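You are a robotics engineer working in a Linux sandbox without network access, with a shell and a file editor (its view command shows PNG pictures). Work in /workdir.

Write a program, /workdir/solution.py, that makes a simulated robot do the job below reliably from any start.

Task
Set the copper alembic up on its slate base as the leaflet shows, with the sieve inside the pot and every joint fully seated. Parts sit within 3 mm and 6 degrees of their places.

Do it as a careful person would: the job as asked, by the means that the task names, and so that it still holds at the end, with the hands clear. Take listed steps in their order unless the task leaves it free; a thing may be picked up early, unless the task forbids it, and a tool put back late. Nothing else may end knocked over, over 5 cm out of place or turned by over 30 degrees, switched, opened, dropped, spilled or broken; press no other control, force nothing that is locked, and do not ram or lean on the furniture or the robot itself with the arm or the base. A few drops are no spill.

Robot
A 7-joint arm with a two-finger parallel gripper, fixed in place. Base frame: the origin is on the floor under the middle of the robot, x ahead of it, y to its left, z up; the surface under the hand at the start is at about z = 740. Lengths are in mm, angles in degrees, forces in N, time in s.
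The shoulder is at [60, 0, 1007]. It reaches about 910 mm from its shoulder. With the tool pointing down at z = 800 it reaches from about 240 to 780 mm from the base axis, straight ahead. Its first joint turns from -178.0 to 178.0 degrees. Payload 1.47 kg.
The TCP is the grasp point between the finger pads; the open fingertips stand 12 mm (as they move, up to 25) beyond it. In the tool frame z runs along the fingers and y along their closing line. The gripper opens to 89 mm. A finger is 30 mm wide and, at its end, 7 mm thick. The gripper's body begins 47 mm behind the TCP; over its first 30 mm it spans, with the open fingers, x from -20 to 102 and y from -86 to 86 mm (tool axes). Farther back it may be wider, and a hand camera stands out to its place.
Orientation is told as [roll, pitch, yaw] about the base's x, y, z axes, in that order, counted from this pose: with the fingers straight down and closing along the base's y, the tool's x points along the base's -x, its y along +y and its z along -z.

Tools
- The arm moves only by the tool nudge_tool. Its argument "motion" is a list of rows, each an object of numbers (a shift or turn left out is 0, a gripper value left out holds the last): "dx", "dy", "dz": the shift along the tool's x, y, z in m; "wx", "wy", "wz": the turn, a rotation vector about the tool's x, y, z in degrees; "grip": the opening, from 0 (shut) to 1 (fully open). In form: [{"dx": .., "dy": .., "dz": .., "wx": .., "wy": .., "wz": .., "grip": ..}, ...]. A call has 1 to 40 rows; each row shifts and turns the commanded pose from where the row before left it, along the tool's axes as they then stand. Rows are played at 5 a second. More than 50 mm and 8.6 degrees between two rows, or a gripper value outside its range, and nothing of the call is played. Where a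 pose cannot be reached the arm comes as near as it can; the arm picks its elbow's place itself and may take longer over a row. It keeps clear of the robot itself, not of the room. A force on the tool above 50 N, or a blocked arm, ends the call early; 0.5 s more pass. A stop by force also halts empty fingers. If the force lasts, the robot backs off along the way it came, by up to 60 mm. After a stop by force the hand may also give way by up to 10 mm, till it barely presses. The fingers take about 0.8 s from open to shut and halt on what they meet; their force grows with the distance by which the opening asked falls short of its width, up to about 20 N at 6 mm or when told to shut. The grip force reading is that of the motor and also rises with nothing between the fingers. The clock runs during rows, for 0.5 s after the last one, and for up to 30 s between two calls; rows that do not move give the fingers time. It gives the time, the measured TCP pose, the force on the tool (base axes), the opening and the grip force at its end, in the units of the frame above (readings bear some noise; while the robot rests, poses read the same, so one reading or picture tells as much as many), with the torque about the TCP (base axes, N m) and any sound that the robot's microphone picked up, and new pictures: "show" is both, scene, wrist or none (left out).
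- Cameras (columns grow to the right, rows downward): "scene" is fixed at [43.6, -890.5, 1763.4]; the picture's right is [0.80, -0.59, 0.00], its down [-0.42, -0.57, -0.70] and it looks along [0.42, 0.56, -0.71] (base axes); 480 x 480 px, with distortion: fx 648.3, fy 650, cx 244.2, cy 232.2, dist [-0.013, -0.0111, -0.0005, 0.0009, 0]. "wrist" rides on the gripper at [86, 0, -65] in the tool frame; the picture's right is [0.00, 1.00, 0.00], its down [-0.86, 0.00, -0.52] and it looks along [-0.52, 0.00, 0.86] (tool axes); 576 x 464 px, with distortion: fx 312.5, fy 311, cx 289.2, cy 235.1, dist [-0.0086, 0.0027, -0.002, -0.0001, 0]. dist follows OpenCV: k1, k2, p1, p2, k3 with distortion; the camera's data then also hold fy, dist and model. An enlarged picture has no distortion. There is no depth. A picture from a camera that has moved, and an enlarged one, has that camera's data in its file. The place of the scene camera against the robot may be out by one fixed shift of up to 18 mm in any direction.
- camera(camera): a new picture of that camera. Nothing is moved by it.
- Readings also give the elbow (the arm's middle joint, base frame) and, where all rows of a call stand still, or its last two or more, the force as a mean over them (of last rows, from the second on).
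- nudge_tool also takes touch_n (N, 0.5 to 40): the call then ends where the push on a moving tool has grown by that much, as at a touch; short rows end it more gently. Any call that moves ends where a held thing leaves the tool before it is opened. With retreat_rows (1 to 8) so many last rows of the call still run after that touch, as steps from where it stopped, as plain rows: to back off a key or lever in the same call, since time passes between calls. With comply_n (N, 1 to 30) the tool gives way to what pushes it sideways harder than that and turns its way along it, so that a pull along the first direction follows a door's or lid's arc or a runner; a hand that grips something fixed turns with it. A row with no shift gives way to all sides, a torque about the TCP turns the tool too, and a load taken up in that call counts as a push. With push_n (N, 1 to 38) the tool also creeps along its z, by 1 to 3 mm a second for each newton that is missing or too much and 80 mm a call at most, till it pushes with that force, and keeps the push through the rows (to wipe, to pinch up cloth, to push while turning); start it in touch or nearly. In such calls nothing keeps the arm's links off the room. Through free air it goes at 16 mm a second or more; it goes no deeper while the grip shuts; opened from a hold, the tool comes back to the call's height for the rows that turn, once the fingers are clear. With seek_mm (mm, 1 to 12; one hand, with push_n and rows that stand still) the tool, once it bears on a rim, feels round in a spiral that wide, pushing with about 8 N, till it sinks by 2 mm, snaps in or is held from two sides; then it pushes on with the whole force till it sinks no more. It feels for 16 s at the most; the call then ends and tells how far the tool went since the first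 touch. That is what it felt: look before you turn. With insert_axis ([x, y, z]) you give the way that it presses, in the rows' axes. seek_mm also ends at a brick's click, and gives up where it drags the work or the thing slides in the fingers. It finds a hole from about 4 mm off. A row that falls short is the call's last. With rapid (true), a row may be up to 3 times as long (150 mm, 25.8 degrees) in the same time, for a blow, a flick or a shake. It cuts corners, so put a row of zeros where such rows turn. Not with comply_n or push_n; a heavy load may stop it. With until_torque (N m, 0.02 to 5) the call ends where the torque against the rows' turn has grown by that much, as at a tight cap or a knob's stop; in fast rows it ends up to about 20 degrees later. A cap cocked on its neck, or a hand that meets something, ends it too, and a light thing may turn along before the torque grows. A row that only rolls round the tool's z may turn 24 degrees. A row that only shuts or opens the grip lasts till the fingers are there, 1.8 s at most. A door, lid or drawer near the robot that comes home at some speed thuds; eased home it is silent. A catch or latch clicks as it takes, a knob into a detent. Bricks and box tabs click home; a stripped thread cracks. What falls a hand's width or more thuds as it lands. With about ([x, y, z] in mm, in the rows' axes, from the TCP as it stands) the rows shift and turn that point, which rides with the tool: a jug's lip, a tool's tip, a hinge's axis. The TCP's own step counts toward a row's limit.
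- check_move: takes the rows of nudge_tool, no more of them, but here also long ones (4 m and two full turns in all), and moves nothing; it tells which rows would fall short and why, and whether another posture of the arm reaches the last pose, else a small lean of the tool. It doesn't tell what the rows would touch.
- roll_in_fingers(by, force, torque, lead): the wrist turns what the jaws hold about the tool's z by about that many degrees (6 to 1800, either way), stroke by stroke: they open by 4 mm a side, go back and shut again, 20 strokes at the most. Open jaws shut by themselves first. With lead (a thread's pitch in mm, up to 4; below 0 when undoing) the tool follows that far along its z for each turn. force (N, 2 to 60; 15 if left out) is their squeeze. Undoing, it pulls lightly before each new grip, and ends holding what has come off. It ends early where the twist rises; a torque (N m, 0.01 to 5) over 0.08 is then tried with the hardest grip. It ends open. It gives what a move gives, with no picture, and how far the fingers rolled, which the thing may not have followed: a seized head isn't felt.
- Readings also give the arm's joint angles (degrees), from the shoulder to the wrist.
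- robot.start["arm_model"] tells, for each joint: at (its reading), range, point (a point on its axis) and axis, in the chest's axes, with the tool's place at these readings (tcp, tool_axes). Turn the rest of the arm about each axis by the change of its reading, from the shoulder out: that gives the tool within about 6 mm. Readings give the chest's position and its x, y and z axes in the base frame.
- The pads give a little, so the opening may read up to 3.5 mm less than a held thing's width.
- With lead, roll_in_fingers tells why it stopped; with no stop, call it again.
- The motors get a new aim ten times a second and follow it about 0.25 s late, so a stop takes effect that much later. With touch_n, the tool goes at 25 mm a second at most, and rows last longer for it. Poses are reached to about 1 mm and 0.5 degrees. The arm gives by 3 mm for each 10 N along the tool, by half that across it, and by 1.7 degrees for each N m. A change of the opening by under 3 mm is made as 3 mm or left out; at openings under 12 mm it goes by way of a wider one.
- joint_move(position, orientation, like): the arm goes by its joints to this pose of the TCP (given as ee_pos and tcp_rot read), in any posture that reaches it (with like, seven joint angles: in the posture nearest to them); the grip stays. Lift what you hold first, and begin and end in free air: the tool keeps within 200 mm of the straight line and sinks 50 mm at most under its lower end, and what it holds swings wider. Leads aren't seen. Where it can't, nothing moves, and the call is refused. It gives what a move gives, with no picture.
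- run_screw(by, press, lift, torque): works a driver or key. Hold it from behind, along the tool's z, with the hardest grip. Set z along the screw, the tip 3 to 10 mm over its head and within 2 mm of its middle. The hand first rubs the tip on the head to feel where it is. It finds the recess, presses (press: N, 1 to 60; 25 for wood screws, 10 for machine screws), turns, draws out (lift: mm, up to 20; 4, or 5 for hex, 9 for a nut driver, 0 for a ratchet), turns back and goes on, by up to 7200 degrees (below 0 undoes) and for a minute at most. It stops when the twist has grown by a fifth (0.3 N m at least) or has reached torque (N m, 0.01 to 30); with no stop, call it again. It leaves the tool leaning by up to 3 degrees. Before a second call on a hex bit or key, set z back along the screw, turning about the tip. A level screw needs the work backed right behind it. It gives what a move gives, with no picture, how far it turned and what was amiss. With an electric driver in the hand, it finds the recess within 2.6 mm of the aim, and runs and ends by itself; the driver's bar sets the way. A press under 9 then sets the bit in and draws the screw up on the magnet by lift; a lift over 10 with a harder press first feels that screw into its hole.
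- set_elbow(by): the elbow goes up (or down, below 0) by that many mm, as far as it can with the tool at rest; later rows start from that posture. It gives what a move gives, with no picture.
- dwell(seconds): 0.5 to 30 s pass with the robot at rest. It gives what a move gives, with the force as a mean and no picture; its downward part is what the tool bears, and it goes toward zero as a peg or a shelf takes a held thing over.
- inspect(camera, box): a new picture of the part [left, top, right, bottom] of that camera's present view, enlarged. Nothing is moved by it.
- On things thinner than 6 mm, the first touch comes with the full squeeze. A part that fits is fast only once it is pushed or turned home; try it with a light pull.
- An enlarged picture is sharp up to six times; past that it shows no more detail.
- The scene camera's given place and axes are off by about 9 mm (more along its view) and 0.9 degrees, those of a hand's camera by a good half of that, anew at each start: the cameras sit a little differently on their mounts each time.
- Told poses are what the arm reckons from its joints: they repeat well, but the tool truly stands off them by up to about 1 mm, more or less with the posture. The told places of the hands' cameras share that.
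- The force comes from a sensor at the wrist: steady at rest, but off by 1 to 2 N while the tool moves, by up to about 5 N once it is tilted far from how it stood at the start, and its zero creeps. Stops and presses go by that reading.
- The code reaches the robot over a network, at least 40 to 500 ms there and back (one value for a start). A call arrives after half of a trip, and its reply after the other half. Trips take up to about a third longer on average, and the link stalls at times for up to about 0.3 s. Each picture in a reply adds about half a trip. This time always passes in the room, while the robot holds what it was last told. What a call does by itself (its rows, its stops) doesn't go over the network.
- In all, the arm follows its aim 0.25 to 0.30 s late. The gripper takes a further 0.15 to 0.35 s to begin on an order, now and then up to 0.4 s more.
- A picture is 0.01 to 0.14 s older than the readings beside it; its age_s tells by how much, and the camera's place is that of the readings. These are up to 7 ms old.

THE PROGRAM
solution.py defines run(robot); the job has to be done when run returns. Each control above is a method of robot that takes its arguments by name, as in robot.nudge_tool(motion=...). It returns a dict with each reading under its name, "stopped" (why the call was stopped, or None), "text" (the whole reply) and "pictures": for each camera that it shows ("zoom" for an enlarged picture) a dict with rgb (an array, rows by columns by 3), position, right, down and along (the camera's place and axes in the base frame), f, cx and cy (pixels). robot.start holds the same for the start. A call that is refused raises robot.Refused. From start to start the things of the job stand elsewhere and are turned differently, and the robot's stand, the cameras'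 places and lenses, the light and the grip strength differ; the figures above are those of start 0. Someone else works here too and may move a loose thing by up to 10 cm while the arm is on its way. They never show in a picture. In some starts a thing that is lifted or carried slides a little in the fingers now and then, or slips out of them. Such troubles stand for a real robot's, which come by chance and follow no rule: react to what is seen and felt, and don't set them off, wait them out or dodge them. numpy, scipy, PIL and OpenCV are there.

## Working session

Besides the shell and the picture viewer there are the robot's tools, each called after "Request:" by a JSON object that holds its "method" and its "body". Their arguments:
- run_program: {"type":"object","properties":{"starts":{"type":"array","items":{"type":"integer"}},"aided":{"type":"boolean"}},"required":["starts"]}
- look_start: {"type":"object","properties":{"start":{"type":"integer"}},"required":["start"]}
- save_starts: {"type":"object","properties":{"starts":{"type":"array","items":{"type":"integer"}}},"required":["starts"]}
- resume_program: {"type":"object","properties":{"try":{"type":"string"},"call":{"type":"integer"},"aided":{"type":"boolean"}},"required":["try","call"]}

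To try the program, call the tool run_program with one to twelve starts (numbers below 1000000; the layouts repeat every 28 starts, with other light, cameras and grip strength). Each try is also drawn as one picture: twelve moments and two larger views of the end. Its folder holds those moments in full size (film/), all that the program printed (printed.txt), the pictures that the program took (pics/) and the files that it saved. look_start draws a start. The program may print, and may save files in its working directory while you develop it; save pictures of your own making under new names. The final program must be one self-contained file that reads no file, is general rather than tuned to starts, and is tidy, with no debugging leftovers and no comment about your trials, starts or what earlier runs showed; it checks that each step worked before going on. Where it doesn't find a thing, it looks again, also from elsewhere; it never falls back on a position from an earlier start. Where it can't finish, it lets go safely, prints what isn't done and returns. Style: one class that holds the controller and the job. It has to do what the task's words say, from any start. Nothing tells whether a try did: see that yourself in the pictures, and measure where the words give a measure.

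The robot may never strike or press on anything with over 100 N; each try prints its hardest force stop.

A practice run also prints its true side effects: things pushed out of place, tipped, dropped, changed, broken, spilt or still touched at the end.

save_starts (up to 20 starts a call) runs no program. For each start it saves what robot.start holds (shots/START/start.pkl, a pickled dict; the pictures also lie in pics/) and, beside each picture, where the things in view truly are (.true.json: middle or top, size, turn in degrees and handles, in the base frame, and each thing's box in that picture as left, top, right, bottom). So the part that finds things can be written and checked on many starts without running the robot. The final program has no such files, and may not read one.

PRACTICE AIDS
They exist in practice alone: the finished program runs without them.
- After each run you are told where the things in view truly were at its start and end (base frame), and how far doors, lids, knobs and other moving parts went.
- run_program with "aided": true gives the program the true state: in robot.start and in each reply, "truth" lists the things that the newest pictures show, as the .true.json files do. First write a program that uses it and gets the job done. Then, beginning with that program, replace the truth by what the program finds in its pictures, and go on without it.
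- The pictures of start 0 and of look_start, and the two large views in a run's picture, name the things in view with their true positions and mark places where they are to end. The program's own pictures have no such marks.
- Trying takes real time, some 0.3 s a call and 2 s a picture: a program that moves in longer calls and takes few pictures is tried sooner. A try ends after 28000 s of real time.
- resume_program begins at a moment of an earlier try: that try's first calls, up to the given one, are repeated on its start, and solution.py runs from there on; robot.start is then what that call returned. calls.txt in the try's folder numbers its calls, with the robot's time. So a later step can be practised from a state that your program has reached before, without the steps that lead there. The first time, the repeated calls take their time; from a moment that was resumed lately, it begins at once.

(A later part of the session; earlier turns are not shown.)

```bash
cd /workdir && ls && wc -l core.py dev_tail.py && cat mk.sh && cat mkstate.py && cat dev_tail.py
```

```text
__pycache__
cal.py
cm.py
core.py
dev_tail.py
dg.py
ed.py
ex1.py
ex2.py
ex3.py
exlib.py
lay.py
mk.sh
mkstate.py
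mont.py
offl.py
ov.py
pics
prof.py
rl.py
runs
sh.py
shots
side.py
solution.py
st.py
start0
t1.py
t10.py
t11.py
t12.py
t13.py
t14.py
t15.py
t16.py
t17.py
t18.py
t2.py
t20.py
t21.py
t22.py
t23.py
t24.py
t25.py
t26.py
t27.py
t28.py
t29.py
t3.py
t30.py
t31.py
t4.py
t5.py
t6.py
t7.py
t8.py
t9.py
tmp
tomo.py
vis.py
 1550 core.py
  126 dev_tail.py
 1676 total
#!/bin/bash
# usage: mk.sh DROPMODE [statefile]
( cat core.py; echo; echo "CHEAT=${1:-0}; STATE='$( [ -n "$2" ] && cat $2 )'"; cat dev_tail.py ) > solution.py; python3 -m py_compile solution.py
"""mkstate.py run:call ... -> tmp/state.txt ; state from the first picture at or after the call"""
import sys,base64,zlib
from rl import *
out=[]
for a in sys.argv[1:]:
    d,call=a.split(':'); call=int(call); r=Run('runs/'+d); b=r.b; D=pickle.load(open(r.d+'/log.pkl','rb'))
    l=[l for l in r.L if l['call']>=call][0]
    if 'clutter' in D: b.table_colour,b.clutter=D['table_colour'],D['clutter']
    else:
        V=r.survey(); b.table_colour=commonest_colour(V[:4]); b.places=[q for q in r.L if q['stack'] and q['stack'][0][0] in('install','set_aside')][0]['places']; b.find_clutter(V)
    start={k:v for k,v in D['start'].items() if k not in('pictures','truth')}; w=dict(D['start']['pictures']['wrist']); w['rgb']=w['rgb']*0; start['pictures']={'wrist':w}
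    line=[x for x in open(r.d+'/calls.txt') if x.split()[0]==str(call)][0]
    out.append(dict(call=call,time=float(line.split()[1]),start=start,skew=D['skew'],places=l['places'],done=l['done'],table=b.table,table_colour=b.table_colour,clutter=b.clutter)); print(a,line.strip(),l['done'][-1:],l['held'],[n for n in MODELS if n not in l['places']])
open('tmp/state.txt','w').write(base64.b64encode(zlib.compress(pickle.dumps(out))).decode())

# ======================= development wrapper
import pickle, traceback, time, re, base64, zlib
NAMES={'spirit burner':'burner','glass receiver':'receiver','black stove':'stove','brass stand':'stand','copper pot':'pot','plant sieve':'sieve','copper column':'column','onion dome':'dome','cooling bucket':'bucket','cooling coil':'coil','swan neck':'neck','dial thermometer':'thermometer','slate alembic base':'slate','alembic leaflet':'leaflet','coffee bean jar':'jar'}
DBG=open('dbg.txt','w')
def say(*a): print(*a,file=DBG,flush=True)
def r1(v): return np.round(np.array(v,float),1).tolist()
class Spy:
    def __init__(s,robot): s.r=robot; s.start=robot.start; s.Refused=robot.Refused; s.truth={}; s.n=0; s.t=0; s.fresh={}; s.mine=None; s.eat(robot.start)
    def eat(s,r):
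        s.t=r.get('time',s.t); s.q=r.get('joint angles',getattr(s,'q',None))
        if r.get('truth'):
            s.fresh={NAMES.get(t['name'],t['name']):t for t in r['truth']}
            for n,t in s.fresh.items():
                if n in MODELS and n in s.truth and n!=s.mine and norm(np.subtract(t['centre'],s.truth[n]['centre']))>3: say('   NOTE moved',n,'call',s.n,s.truth[n]['centre'],'->',t['centre'],'tilt',t.get('tilt'))
            s.truth.update(s.fresh)
    def __getattr__(s,k):
        def f(**kw):
            try: r=getattr(s.r,k)(**kw)
            except s.Refused as x: say('   NOTE refused',k,s.n,str(x)[:300],'now',r1(s.q),'like',r1(kw.get('like',0))); raise
            s.n+=1; s.eat(r)
            if k=='joint_move': say('   joint_move',s.n,'like',r1(kw['like']),'got',r['joint angles'])
            if k=='nudge_tool' and re.search('short|near as|reach|could not',r['text']): say('   short',s.n,r['text'][:260].replace('\n',' / '),r['joint angles'])
            if r.get('stopped') and 'as much as was asked' not in r['stopped']: say('   STOP',s.n,k,r['stopped'],'F',r.get('force'),'w',r.get('grip_width'))
            if 'sound' in r.get('text','').lower() : say('   SOUND',s.n,[l for l in r['text'].split('\n') if 'sound' in l.lower()])
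            return r
        return f
class Dev(AlembicBuilder):
    def __init__(s,robot):
        s.log=[]; s.stack=[]; spy=Spy(robot)
        if STATE:
            S=pickle.loads(zlib.decompress(base64.b64decode(STATE)))
            S=min(S,key=lambda S:abs(S['time']-robot.start['time'])); spy.start=S['start']; spy.n=S['call']
        super().__init__(spy)
        if STATE:
            s.note(robot.start); s.aim=s.tool
            for k in ('skew','places','done','table','table_colour','clutter'): setattr(s,k,S[k])
            s.surveys=1; s.prepare=lambda: True
    def tr(s,n,pose):
        t=s.robot.fresh.get(n)
        if not t or n not in PARTS: return ''
        return f"err {r1(mapped(pose,(0,0,PARTS[n].height/2))-t['centre'])} tilt {lean(pose):.1f}/{t['tilt']}"
    def snap(s,*a,**k):
        v=super().snap(*a,**k); v.index=len(s.log)
        s.log.append(dict(tool=s.tool,opening=s.opening,held=s.held,in_hand=s.in_hand,places=dict(s.places),skew=s.skew,stack=list(s.stack),truth=s.robot.fresh,call=s.robot.n,done=list(s.done),told=v.told,focal=v.focal,centre=v.centre))
        return v
    def fit(s,name,pose,views,*a,**k):
        p,u=super().fit(name,pose,views,*a,**k)
        if s.stack and s.stack[-1][0] in ('sharpen','is_at') or s.stack and s.stack[-1][0]=='review' and u<0.25:
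            m=MODELS[name].middle
            d=mapped(p,m)-mapped(pose,m)
            say('  '*len(s.stack),'fit',name,[v.index for v in views],f'u{u:.2f} d',r1(d@s.tool[:3,:3] if s.held==name else d),r1(turn_of(p@inv(pose))),s.tr(name,p))
        return p,u
    def examine(s,name,pose,views):
        p,u=super().examine(name,pose,views); m=MODELS[name].middle
        if s.stack[-1][0]=='is_home': say('  '*len(s.stack),'home',name,[v.index for v in views],f'u{u:.2f} d',r1(mapped(p,m)-mapped(pose,m)),s.tr(name,p))
        return p,u
def found(s,b,trials):
    t=s.robot.truth.get(b.name); o=[x.merit for x in trials if x.name==b.name and not alike(b.name,x.pose,b.pose)]
    e=norm((mapped(b.pose,(0,0,MODELS[b.name].height/2))-t['centre'])[:2]) if t and b.name in PARTS or t and b.name=='jar' else 0
    say('  '*len(s.stack),'found',b.name,f'm{b.merit:.2f} x{max(o,default=0):.2f} e{e:.0f} lean{lean(b.pose):.0f}/{t and t.get("tilt")}','NOTE wrong' if e>5 else '')
Dev.found=found
def traced(name):
    base=getattr(AlembicBuilder,name)
    def f(s,*a,**k):
        tag=a[0] if a and isinstance(a[0],str) else ''
        quiet=name in QUIET
        if not quiet: say('  '*len(s.stack)+f'> {name} {tag} call {s.robot.n} t {s.robot.t:.0f}')
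        s.stack.append((name,tag)); old=s.in_hand
        if name=='lift': s.robot.mine=tag
        if name in('take','recover'): s.robot.mine=s.held
        try: r=base(s,*a,**k)
        finally: s.stack.pop()
        if name=='plan': x=r and f'w{r.tag.width} lean{180-lean(r.poses[1]):.0f} set{180-lean(r.tag.tool):.0f} r{r.room:.0f} c{r.cost:.0f} q{np.round(r.angles[1]).tolist()}'
        elif name=='slide':
            if 'touch_n' in k and not r: say('  '*len(s.stack)+f'  touch: {r} off goal {r1((s.tool-a[0])[:3,3])} F {r1(s.force)} call {s.robot.n}')
            return r
        elif name=='lower':
            say('  '*len(s.stack)+f'  gap {r:.1f} drift {r1((s.tool-a[0])[:2,3])} call {s.robot.n}'); return r
        elif name=='review':
            if r: say('  '*len(s.stack)+f'  NOTE review gone {r} view {len(s.log)-1}')
            return r
        elif name=='settle_doubt':
            b=a[0]; say('  '*len(s.stack)+f'  doubt {b.name} -> m{b.merit:.2f} c{b.colour:.2f} lean{lean(b.pose):.0f} '+s.tr(b.name,b.pose)); return r
        elif name=='lift':
            t=s.log[-1]['truth'].get(tag); s.t0=t and mapped(inv(s.log[-1]['tool']),t['centre'])
            say('  '*len(s.stack)+f'  grip bias {r1((s.seen_in_hand-s.in_hand)[:3,3])} {r1(turn_of(s.seen_in_hand@inv(s.in_hand)))} w{s.opening} {r}'); return r
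        elif name=='follow_slide':
            t=s.robot.fresh.get(s.held); c=(0,0,PARTS[s.held].height/2)
            say('  '*len(s.stack)+f'  slid {r1(mapped(s.in_hand,c)-mapped(old,c))} {r1(turn_of(s.in_hand@inv(old)))} view {len(s.log)-1} true {r1(mapped(inv(s.tool),t["centre"])-s.t0) if t and s.t0 is not None else [0]} '+s.tr(s.held,s.tool@s.in_hand)); return r
        elif name=='recover': return r
        else: x=r if isinstance(r,(bool,np.bool_,list,type(None),str)) else ''
        if name=='plan' and s.stack[-1:] and s.stack[-1][0] not in('install','set_aside'): return r
        if not quiet or not r or name=='plan': say('  '*len(s.stack)+f'< {name} {tag} {x} w{s.opening}')
        if name=='calibrate': say('   skew',r1(s.skew[:3,3]),np.round(turn_of(s.skew),2),'slate',r1(s.places['slate'][:3,3]),bearing(s.places['slate'][:3,0]).round(2))
        return r
    setattr(Dev,name,f)
QUIET=('is_home','insert','sight_bearers','sharpen','lift','is_at','review','look_closely','lower','let_go','follow_slide','travel','plan','slide','swing','difficulty')
for n in ('find_slate','calibrate','survey','look_again','hemmed_in','take','put','set_aside','install','recover','set_down','make_room','check_towers','settle_doubt')+QUIET:
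    if hasattr(AlembicBuilder,n): traced(n)
DROPS={1:{'neck':0,'thermometer':0,'sieve':50},2:{'burner':50,'receiver':50,'dome':45,'neck':0},3:{'neck':0,'thermometer':0}}.get(CHEAT,{})
plain_lift=Dev.lift
def lift(d,name,grip,rise):
    ok=plain_lift(d,name,grip,rise)
    if ok and name in DROPS and lean(d.tool)>150:
        tip=DROPS.pop(name); rng=np.random.default_rng(int(abs(d.tool[0,3])*100))
        side=rng.uniform(5,60); to=unit((d.places['slate'][:3,3]-d.tool[:3,3])*(1,1,0))
        if name=='neck': side=rng.uniform(5,45); to=unit(to+rng.normal(0,0.3,3)*(1,1,0))
        goal=frame(to*side*(not tip)+UP*rng.uniform(10,50))@d.aim
        if tip:
            opts=[(0,goal@tilt(s*tip)) for s in (1,-1)]
            d.go_to_best(opts)
        else: d.slide(goal)
        if d.held:
            d.robot.nudge_tool(motion=[{'grip':min((d.held_width+8)/FULL_OPENING,1)}]); d.grip(0)
            d.held=None; d.last_seen[name]=d.tool[:3,3]; say('DROP',name,'side',round(side),'z',round(d.tool[2,3]),'view',len(d.log))
        return False
    return ok
Dev.lift=lift
def run(robot):
    d=Dev(robot); t=time.process_time()
    try:
        d.build()
    except Exception: say(traceback.format_exc()); print('CRASH',traceback.format_exc()[-300:])
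    say('end calls',d.robot.n,'t',d.robot.t,'cpu',time.process_time()-t)
    pickle.dump(dict(log=d.log,start=dict(d.robot.start),table_colour=d.table_colour,clutter=d.clutter,skew=d.skew,places=d.places),open('log.pkl','wb'))
```

```bash
cd /workdir && sed -n 1,420p core.py
```

```text
"""Sets the copper alembic up on its slate base, in the order of the leaflet.

Every part is found by laying its known outline over pictures of the hand camera, whose mount is
first measured on the slate. Lengths are in mm, angles in degrees, poses are 4 x 4 matrices.
"""
import collections
import functools
import itertools
from types import SimpleNamespace as Record

import cv2
import numpy as np
from numpy.linalg import inv, norm
from scipy import ndimage
from scipy.spatial import ConvexHull, cKDTree
from scipy.spatial.transform import Rotation

UP = np.array([0.0, 0.0, 1.0])
TOOL_DOWN = np.diag([-1.0, 1.0, -1.0, 1.0])
FULL_OPENING = 88.9
TABLE_HEIGHT = 740.0
GAPE = 14.0  # how much wider than a part the fingers open
LIFT = 45.0  # how far a part is lifted straight up
HOVER = 18.0  # how far over its bearer a part is held before it is lowered by touch
TIGHT = 12.0  # with less room than this round the hand, a part is first moved elsewhere
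SEEN = 0.3  # with this share of its edges in an enlarged picture, a thing is there
CELL = 3.0  # the grid on which things are searched for
TRIES = 8  # how often a part is tried
PITCHES = (0, 12, -12, 24, -24, 36, -36, 48, -48, 60, -60, 75, -75, 90, -90, 102, -102, 115, -115)


# ---------------------------------------------------------------- geometry

def frame(place=(0, 0, 0), turn=(0, 0, 0)):
    """The pose with this origin and rotation vector."""
    pose = np.eye(4)
    pose[:3, :3] = Rotation.from_rotvec(np.array(turn, float), degrees=True).as_matrix()
    pose[:3, 3] = place
    return pose


def spin(angle):
    return frame(turn=(0, 0, angle))


def tilt(pitch, roll=0):
    return frame(turn=(roll, pitch, 0))


def raised(pose, height):
    return frame(UP * height) @ pose


def mapped(pose, points):
    return np.asarray(points, float) @ pose[:3, :3].T + pose[:3, 3]


def turn_of(pose):
    return Rotation.from_matrix(pose[..., :3, :3]).as_rotvec(degrees=True)


def bearing(vector):
    return np.degrees(np.arctan2(vector[..., 1], vector[..., 0]))


def lean(pose):
    return np.degrees(np.arccos(np.clip(pose[2, 2], -1, 1)))


def unit(vectors):
    return vectors / np.maximum(norm(vectors, axis=-1, keepdims=True), 1e-9)


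def circle(radius, height, count=10, x=0.0):
    angle = np.arange(count) * 2 * np.pi / count
    return np.c_[x + radius * np.cos(angle), radius * np.sin(angle), np.full(count, height)]


def lattice(box, step):
    """Points that fill the box (x0, x1, y0, y1, z0, z1) at about this spacing."""
    axes = [np.linspace(a, b, int(np.ceil((b - a) / step)) + 1) for a, b in zip(box[::2], box[1::2])]
    return np.stack(np.meshgrid(*axes), -1).reshape(-1, 3)


def box_distance(points, box):
    beyond = np.maximum(np.array(box[::2]) - points, points - np.array(box[1::2]))
    return norm(np.maximum(beyond, 0), axis=-1) + np.minimum(beyond.max(-1), 0)


# ---------------------------------------------------------------- shapes

def lathe(section, x=0.0):
    """A round body from its closed (radius, height) section: up the outside, down the inside."""
    corner = np.array(section, float)
    side = np.roll(corner, -1, 0) - corner
    normal = unit(np.c_[side[:, 1], -side[:, 0]])
    walls = [np.r_[a + d * (k + 0.5) / n, m]
             for a, d, m in zip(corner, side, normal) if abs(m[0]) > 0.3 and a[0] > 0
             for n in [round(norm(d) / 2)] for k in range(n)]
    solid = np.zeros((520, 200), np.uint8)
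    cv2.fillPoly(solid, [np.round((corner + [0, 5]) * 64).astype(np.int32)], 1, shift=4)
    return Record(origin=np.array([x, 0, 0]), corner=corner, normal=normal,
                  walls=np.reshape(walls, (-1, 4)), solid=cv2.erode(solid, np.ones((5, 5), np.uint8)))


def rectangle(x0, x1, y0, y1, z):
    corners = [(x0, y0, z), (x1, y0, z), (x1, y1, z), (x0, y1, z)]
    return list(zip(corners, corners[1:] + corners[:1]))


def shape(lathes=(), tube=None, lines=(), boxes=(), colours=(), **facts):
    """A thing's model: round bodies, a bent tube, straight edges, blocks and coloured spots."""
    skin = [lattice(box, 8) for box in boxes]
    for body in lathes:
        rings = np.r_[body.corner, body.walls[::3, :2]]
        skin += [circle(r, z, max(3, int(r)), body.origin[0]) for r, z in rings]
    if tube:
        skin += [tube[0][::2] + tube[1] * offset for offset in np.r_[np.eye(3), -np.eye(3)]]
    skin = np.vstack(skin)
    skin = skin[np.unique(np.round(skin / 5), axis=0, return_index=True)[1]]
    bounds = np.c_[skin.min(0), skin.max(0)].ravel()
    return Record(lathes=lathes, tube=tube, lines=np.array(lines, float), colours=colours, skin=skin,
                  bounds=bounds, middle=(bounds[::2] + bounds[1::2]) / 2, height=bounds[5], **facts)


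def lathe_outline(body, eye):
    """Points and tangents of the creases and silhouettes that face the eye."""
    points, tangents = [], []
    for (r, z), after, before in zip(body.corner, body.normal, np.roll(body.normal, 1, 0)):
        if r > 0:
            ring = circle(r, z, int(np.clip(4 * r, 24, 96)))
            out = ring[:, :2] / r
            reach = out @ eye[:2] - r
            front = [n[0] * reach + n[1] * (eye[2] - z) > 0 for n in (before, after)]
            keep = (front[0] != front[1]) | (front[0] & (before @ after < 0.8))
            points.append(ring[keep])
            tangents.append(np.c_[-out[:, 1], out[:, 0], 0 * reach][keep])
    r, z, nr, nz = body.walls.T
    cosine = (nr * r + nz * (z - eye[2])) / (nr * max(norm(eye[:2]), 1e-6))
    keep = np.abs(cosine) < 0.95
    for side in (1, -1):
        angle = np.arctan2(eye[1], eye[0]) + side * np.arccos(cosine[keep])
        out = np.c_[np.cos(angle), np.sin(angle)]
        points.append(np.c_[r[keep, None] * out, z[keep]])
        tangents.append(np.c_[-nz[keep, None] * out, nr[keep]])
    return np.vstack(points), np.vstack(tangents)


def hidden(model, points, eye):
    """Which of the points the model hides from the eye."""
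    ray = unit(eye - points)
    found = np.zeros(len(points), bool)
    for body in model.lathes:
        path = (points - body.origin)[:, None] + ray[:, None] * np.arange(0.5, 120, 0.9)[:, None]
        column = np.minimum(np.hypot(path[..., 0], path[..., 1]) * 4 + 0.5, 199).astype(int)
        row = np.clip((path[..., 2] + 5) * 4 + 0.5, 0, 519).astype(int)
        found |= body.solid[row, column].any(1)
    if model.tube:
        offset = model.tube[0] - points[:, None]
        ahead = np.einsum("ijk,ik->ij", offset, ray)
        found |= ((ahead > -1) & ((offset ** 2).sum(2) - ahead ** 2 < (0.85 * model.tube[1]) ** 2)).any(1)
    return found


def outline(model, eye):
    """Points and tangents of all the edges of a model that the eye sees, in the model's frame."""
    pieces = []
    for body in model.lathes:
        points, tangents = lathe_outline(body, eye - body.origin)
        pieces.append((points + body.origin, tangents))
    if model.tube:
        line, radius = model.tube
        along = unit(np.gradient(line, axis=0))
        across = unit(np.cross(along, eye - line))
        pieces += [(line + side * radius * across, along) for side in (1, -1)]
    for a, b in model.lines:
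        share = np.linspace(0.05, 0.95, int(norm(b - a) / 4))[:, None]
        pieces.append((a + share * (b - a), unit(b - a) + 0 * share))
    points, tangents = (np.vstack(column) for column in zip(*pieces))
    keep = ~hidden(model, points, eye)
    return points[keep], tangents[keep]


def coil_line():
    turns = np.arange(0.2, 4.5, 0.022)
    angle = 2 * np.pi * turns + np.radians(160)
    return np.c_[20.2 * np.cos(angle), 20.2 * np.sin(angle), 38 + 10.5 * turns]


def neck_line():
    share = np.linspace(0.08, 1, 100)[:, None]
    weights = np.array([1, 3, 3, 1]) * share ** np.arange(4) * (1 - share) ** np.arange(4)[::-1]
    return weights @ [(-65, 0, 58.6), (-39.1, 0, 106), (65, 0, 55.9), (65, 0, 16)]


def ring(inner, outer, x):
    return lathe([(inner, 14), (outer, 14), (outer, 20), (inner, 20)], x)


HEAT, COOL = -65.0, 65.0
LEAFLET_SLOPE = frame(turn=(61.5, 0, 0))

# The slate's frame: x from the HEAT ring to the COOL ring, y away from the labels, z = 0 on the table.
FIXTURES = {
    "slate": shape(
        [ring(17.7, 25.8, HEAT), ring(15.7, 23.8, COOL)], lines=rectangle(-120, 120, -55, 55, 13.8),
        boxes=[(-120, 120, -55, 55, 14, 14)],
        colours=[("red", lattice((-80, -50, -48, -40, 14, 14), 15)),
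                 ("blue", lattice((50, 80, -48, -40, 14, 14), 15)),
                 ("brass", np.r_[circle(22, 22, 6, HEAT), circle(20, 22, 6, COOL)])]),
    "rest": shape(
        [lathe([(2.8, 24), (4, 24), (4, 30), (2.8, 30)], -40), lathe([(4.2, 24), (6, 24), (6, 30), (4.2, 30)], 35)],
        lines=rectangle(-85, 85, -25, 85, 30), boxes=[(-85, 85, -25, 85, 30, 30), (-85, -45, 40, 80, 30, 72)],
        colours=[("wood", lattice((-80, 80, -20, 80, 30, 30), 27)), ("copper", neck_line()[::12] + (0, 60, 21))]),
    "jar": shape(
        [lathe([(0, 0), (21, 0), (21, 30), (22.5, 30), (22.5, 40), (0, 40)])],
        colours=[("pale", circle(15, 40)), ("other", circle(17, 9)), ("edge", circle(22, 40, 16))]),
    "leaflet": shape(
        lines=mapped(LEAFLET_SLOPE, rectangle(-210, 210, 4, 300, 0) + rectangle(57, 195, 20, 84, 0)),
        boxes=[(-210, 210, y, y, 1.85 * y, 1.85 * y) for y in range(0, 144, 4)],
        colours=[("dark", mapped(LEAFLET_SLOPE, lattice((63, 189, 79, 79, 0, 0), 21))),
                 ("dark", mapped(LEAFLET_SLOPE, lattice((112, 140, 27, 41, 0, 0), 14))),
                 ("copper", mapped(LEAFLET_SLOPE, np.r_[circle(17, 0, 8, 88), circle(9, 0, 4, 163)] + (0, 52, 0))),
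                 ("copper", mapped(LEAFLET_SLOPE, [(-42, 50, 0), (-42, 72, 0), (-9, 53, 0)]))]),
}

# grips: how far down the fingers reach and the part's width there, the first being the one to fit it by;
# on: what bears it; seat: its origin in the slate's frame once it is home; depth: how far it is lowered into
# or over what is there already; joint: how much too high it stands if it rests on the rim of its bearer;
# tipped: leans from which it sinks toward upright when let go; fallen: its coloured spots when it lies.
PARTS = {
    "burner": shape(
        [lathe([(0, 0), (16, 0), (17, 1), (17, 19.5), (14, 23.5), (8, 25), (8, 30.6), (3, 32), (3, 34),
                (1.7, 34), (1.7, 37), (0, 37)])],
        colours=[("blue", circle(12, 15)), ("brass", circle(5, 31.5, 6)), ("edge", circle(16, 20))],
        grips=[(10.5, 34)], on=["slate"], seat=(HEAT, 0, 14), depth=8, joint=6, tipped=[30]),
    "receiver": shape(
        [lathe([(0, 0), (14, 0), (15, 1), (15, 24), (10.4, 31.5), (10.4, 38), (11, 38.5), (11, 40), (9.1, 40),
                (9.1, 31.5), (13.5, 23.5), (13.5, 2), (0, 2)])],
        colours=[("amber", circle(8, 12)), ("edge", circle(10, 39))],
        grips=[(11, 30)], on=["slate"], seat=(COOL, 0, 14), depth=8, joint=6, tipped=[24]),
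    "stove": shape(
        [lathe([(26.5, 0), (29.5, 0), (29.5, 10), (26.5, 10)]),
         lathe([(22.2, 44), (29.5, 44), (29.5, 52), (23.9, 52), (22.2, 50.3)])],
        colours=[("dark", circle(25.5, 51, 16)), ("edge", np.r_[circle(29.5, 51, 16), circle(21, 51)])],
        grips=[(32, 59)], on=["slate"], seat=(HEAT, 0, 14), depth=37, joint=6),
    "stand": shape(
        [lathe([(24.5, 0), (27.5, 0), (27.5, 10), (24.5, 10)]),
         lathe([(20.2, 58), (27.5, 58), (27.5, 66), (21.9, 66), (20.2, 64.3)])],
        colours=[("brass", circle(24, 65, 16)), ("edge", np.r_[circle(27.5, 65, 16), circle(20, 65)])],
        grips=[(46, 55)], on=["slate"], seat=(COOL, 0, 14), depth=40, joint=6),
    "pot": shape(
        [lathe([(0, 0), (21.5, 0), (21.5, 6), (27, 7), (33.3, 11.5), (38.8, 18.5), (41, 26), (40.7, 31), (39.4, 36.5),
                (36.4, 42), (31.3, 47.7), (24.2, 52.5), (24.2, 68), (22.7, 68), (21.2, 66.5), (21.2, 50), (0, 50)])],
        colours=[("copper", np.r_[circle(36, 38), circle(28, 49)]), ("edge", np.r_[circle(40.5, 29), circle(23, 68)])],
        grips=[(54, 48.5)], on=["stove"], seat=(HEAT, 0, 59.3), depth=6, joint=6),
    "bucket": shape(
        [lathe([(4.2, 0), (19, 0), (19, 6), (29.3, 6), (29.4, 72), (27, 72), (27, 9), (7.3, 9),
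                (4.2, 6)])],
        colours=[("copper", np.r_[circle(25, 68), circle(22, 30)]), ("edge", circle(28.5, 72, 16))],
        grips=[(44, 59)], on=["stand"], seat=(COOL, 0, 73.3), depth=6, joint=6),
    "sieve": shape(
        [lathe([(0, 0), (20.5, 0), (20.5, 2), (2.5, 2), (2.5, 20), (7, 20), (7, 31), (6, 32), (0, 32)])],
        colours=[("dotted", circle(14, 2)), ("edge", np.r_[circle(20, 2), circle(7, 32, 6)])],
        fallen=[("pale", circle(12, 0)), ("edge", circle(20, 1, 16)), ("edge", circle(7, 26, 4))],
        grips=[(21, 14)], on=["pot"], seat=(HEAT, 0, 112), depth=18, joint=10, tipped=[42]),
    "coil": shape(
        [lathe([(0, 0), (2.5, 0), (3.9, 2), (3.9, 26), (11, 26), (11, 29.5), (0, 29.5)]),
         lathe([(0, 95), (5, 95), (9, 98), (9, 112), (7.4, 112), (5.8, 110.4), (5.8, 101), (0, 101)])],
        tube=(coil_line(), 2.8),
        colours=[("copper", lattice((-12, 12, -12, 12, 45, 80), 24)),
                 ("brass", lattice((-3, 3, -3, 3, 101, 109), 8)), ("brass", lattice((0, 0, 0, 0, 6, 28), 7))],
        grips=[(98, 18), (47, 46), (-6, 7.8)], on=["bucket"], seat=(COOL, 0, 57), depth=89, joint=10),
    "column": shape(
        [lathe([(18, 0), (20.5, 0), (20.5, 10), (24.2, 10), (24.2, 46), (22.7, 46), (21.2, 44.5),
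                (21.2, 12), (18, 12)])],
        colours=[("copper", circle(21, 40, 16)), ("edge", circle(23.5, 46, 16))],
        grips=[(20, 48.5)], on=["pot"], seat=(HEAT, 0, 117.3), depth=25, joint=10),
    "dome": shape(
        [lathe([(0, 0), (20.5, 0), (20.5, 10), (24, 10), (27.3, 14), (29.3, 19), (29.6, 23), (28.3, 27.8), (24.8, 32.7),
                (18.7, 37.2), (12.2, 41.2), (9.1, 45), (9.1, 58), (7.2, 58), (5.7, 56.3), (5.7, 30), (0, 30)])],
        colours=[("copper", np.r_[circle(25, 29), circle(15, 39)]), ("edge", np.r_[circle(29, 23), circle(7, 58, 6)])],
        grips=[(45.5, 18.2)], on=["column"], seat=(HEAT, 0, 153.3), depth=10, joint=10, tipped=[21]),
    "neck": shape(
        [lathe([(0, 42), (5, 42), (5, 52), (8.5, 52), (8.5, 58), (7, 58), (7, 85), (4.7, 85), (3.2, 83.5),
                (3.2, 60), (0, 60)], HEAT),
         lathe([(0, 0), (5, 0), (5, 10), (8.5, 10), (8.5, 16), (0, 16)], COOL)],
        tube=(neck_line(), 5.0),
        colours=[("copper", neck_line()[::8]), ("copper", lattice((HEAT, HEAT, 0, 0, 64, 82), 9)),
                 ("brass", np.array([(HEAT, 0, 46), (HEAT, 0, 55), (COOL, 0, 4), (COOL, 0, 13)]))],
        grips=[(60, 10)], on=["dome", "coil"], seat=(0, 0, 159.3), depth=9, joint=10),
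    "thermometer": shape(
        [lathe([(0, 0), (1.5, 0), (2.5, 2), (2.5, 19), (6, 19), (6, 23), (17, 23), (17, 33), (16, 34),
                (15, 34), (14.9, 34.06), (14.8, 34), (0, 34)])],
        colours=[("white", circle(11, 34)), ("edge", circle(15.5, 34)), ("pale", circle(13, 9))],
        fallen=[("pale", circle(11, 28)), ("edge", np.r_[circle(17, 23), circle(17, 34)]),
                ("edge", lattice((0, 0, 0, 0, 2, 20), 4)), ("smooth", circle(13, 5))],
        grips=[(23.5, 34)], on=["neck"], seat=(HEAT, 0, 225.3), depth=19, joint=10, tipped=[103]),
}
STEPS = [("burner", "receiver"), ("stove", "stand"), ("pot", "bucket"), ("sieve", "coil"), ("column",), ("dome",),
         ("neck",), ("thermometer",)]
MODELS = {**FIXTURES, **PARTS}
IN_REST = {"neck": frame((0, 60, 20)), "thermometer": frame((-40, 0, 13)), "coil": frame((35, 0, 4))}
LARGE = ("slate", "rest", "leaflet")
ANGULAR = (*LARGE, "neck")
WORK_AREA = (-570, 420, -240, 360)


def set_on_table(name, turn):
    """The pose of a part that is turned so and touches the table at the origin."""
    pose = turn @ frame(-PARTS[name].middle)
    return raised(pose, -skin_of(name, pose)[:, 2].min())


def attitudes(name):
    """The ways in which a thing can stand or lie on the table, as poses over the origin."""
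    model = MODELS[name]
    if name in FIXTURES:
        return [frame(-model.middle * (1, 1, 0))]
    if name == "coil":
        return [set_on_table(name, tilt(90))]
    section = np.vstack([body.corner for body in model.lathes])
    hull, slants = ConvexHull(np.r_[section, section * (-1, 1)]), [0]
    for ends, (out, up, _) in zip(hull.points[hull.simplices], hull.equations):
        if out >= 0 and up > -0.7 and norm(ends[1] - ends[0]) > (9 if name == "thermometer" else 15):
            slants.append(np.degrees(np.arccos(-up)))
    return [set_on_table(name, tilt(slant)) for slant in slants]


def headings(name, pose):
    """The turns about the vertical that make a thing look different."""
    if name not in ANGULAR and abs(pose[2, 2]) > 0.99:
        return [0]
    return range(0, 360, 10 if name in PARTS else 3)


def middle_of(name, pose):
    return mapped(pose, MODELS[name].middle)


def skin_of(name, pose):
    return mapped(pose, MODELS[name].skin)


def likelihood(name, pose):
    """A part is more likely to stand than to lie."""
    return 1.0 if lean(pose) < 20 or name == "coil" else 0.85


def alike(name, first, second):
    """Whether two poses of a thing are near enough for a fit to lead from one to the other."""
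    change, middle = inv(first) @ second, MODELS[name].middle
    turn = norm(turn_of(change)) if name in ANGULAR else lean(change)
    return turn < 35 and norm(mapped(change, middle) - middle) < 15


def fingertip(opening):
    """How far the fingertips stand beyond the TCP: they swing on links."""
    return np.sqrt(55 ** 2 - (opening / 2 - 9) ** 2) - 30


def hold(height, width, yaw, pitch):
    """A grip, with the tool's pose in the part's frame. A positive pitch leans the camera upward."""
    side = 1 if pitch >= 0 else -1
    corner = frame((side * np.interp(abs(pitch), (0, 45, 90), (15, 0, -9)), 0, height), (0, pitch, 0))
    return Record(tool=spin(yaw) @ corner @ TOOL_DOWN @ frame((15 * side, 0, -fingertip(width))), width=width)


def foot_hold(part, yaw, pitch):
    """A grip on the foot of a part that stands on its head."""
    foot = part.skin[part.skin[:, 2] < part.height / 2]
    grip = hold(part.height / 2, 2 * norm(foot[:, :2], axis=1).max(), yaw, pitch)
    grip.tool = frame(UP * part.height, (0, 180, 0)) @ grip.tool
    return grip


@functools.cache
def tube_holds(slant):
    """Tool poses all along and round the neck's tube that slant by so much and keep off its other parts."""
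    line, skin, tools = neck_line(), PARTS["neck"].skin, []
    for point, along in zip(line[14::8], np.gradient(line, axis=0)[14::8]):
        others = skin[norm(skin - point, axis=1) > 14]
        for way, yaw in itertools.product((along, -along), range(0, 360, 15)):
            grip = hold(abs(slant) / 3 - 15, 10, yaw, np.copysign(90 + abs(slant), slant))
            tool = frame(point, (0, np.degrees(np.arctan2(way[0], way[2])), 0)) @ grip.tool
            local = mapped(inv(tool), others)
            if min(box_distance(local, box).min() for box in hand_boxes(10 + GAPE)) > 2.5:
                tools.append(tool)
    return tools


def mouth(bearer, name):
    """Where a part goes into its bearer, in the bearer's frame."""
    if bearer == "rest":
        return IN_REST[name][:3, 3] * (1, 1, 0) + 30 * UP
    return np.array([PARTS[name].seat[0] * (bearer in ("slate", "neck")), 0, MODELS[bearer].height])


def bearers(name):
    """Everything that a part stands on once it is home."""
    return [below for first in getattr(MODELS[name], "on", ()) for below in (first, *bearers(first))]


def hand_boxes(opening):
    """The hand in the tool frame: the two fingers first, then knuckles, body and camera."""
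    opening = min(opening, FULL_OPENING)
    tip, half = fingertip(opening), opening / 2
    links = [(half, half + 8, tip - 14, tip), (half, half + 15, tip - 42, tip - 14),
             (half - 2, half + 28, tip - 62, tip - 42), (half - 2, max(half + 42, 62), -82, tip - 60)]
    fingers = [(-15, 15, *sorted((side * a, side * b)), c, d) for a, b, c, d in links for side in (1, -1)]
    return fingers + [(-24, 24, -56, 56, -80, -47), (-38, 38, -56, 56, -150, -80), (68, 104, -18, 18, -90, -47),
                      (30, 80, -8, 8, -130, -75), (-64, -30, -20, 20, -125, -75)]


@functools.cache
def fingertips(width):
    """The corners of the fingers' ends, shut on that width and opened from it."""
    return np.vstack([lattice(box, 1e3) for box in hand_boxes(width + GAPE)[:2] + hand_boxes(width)[:2]])
```

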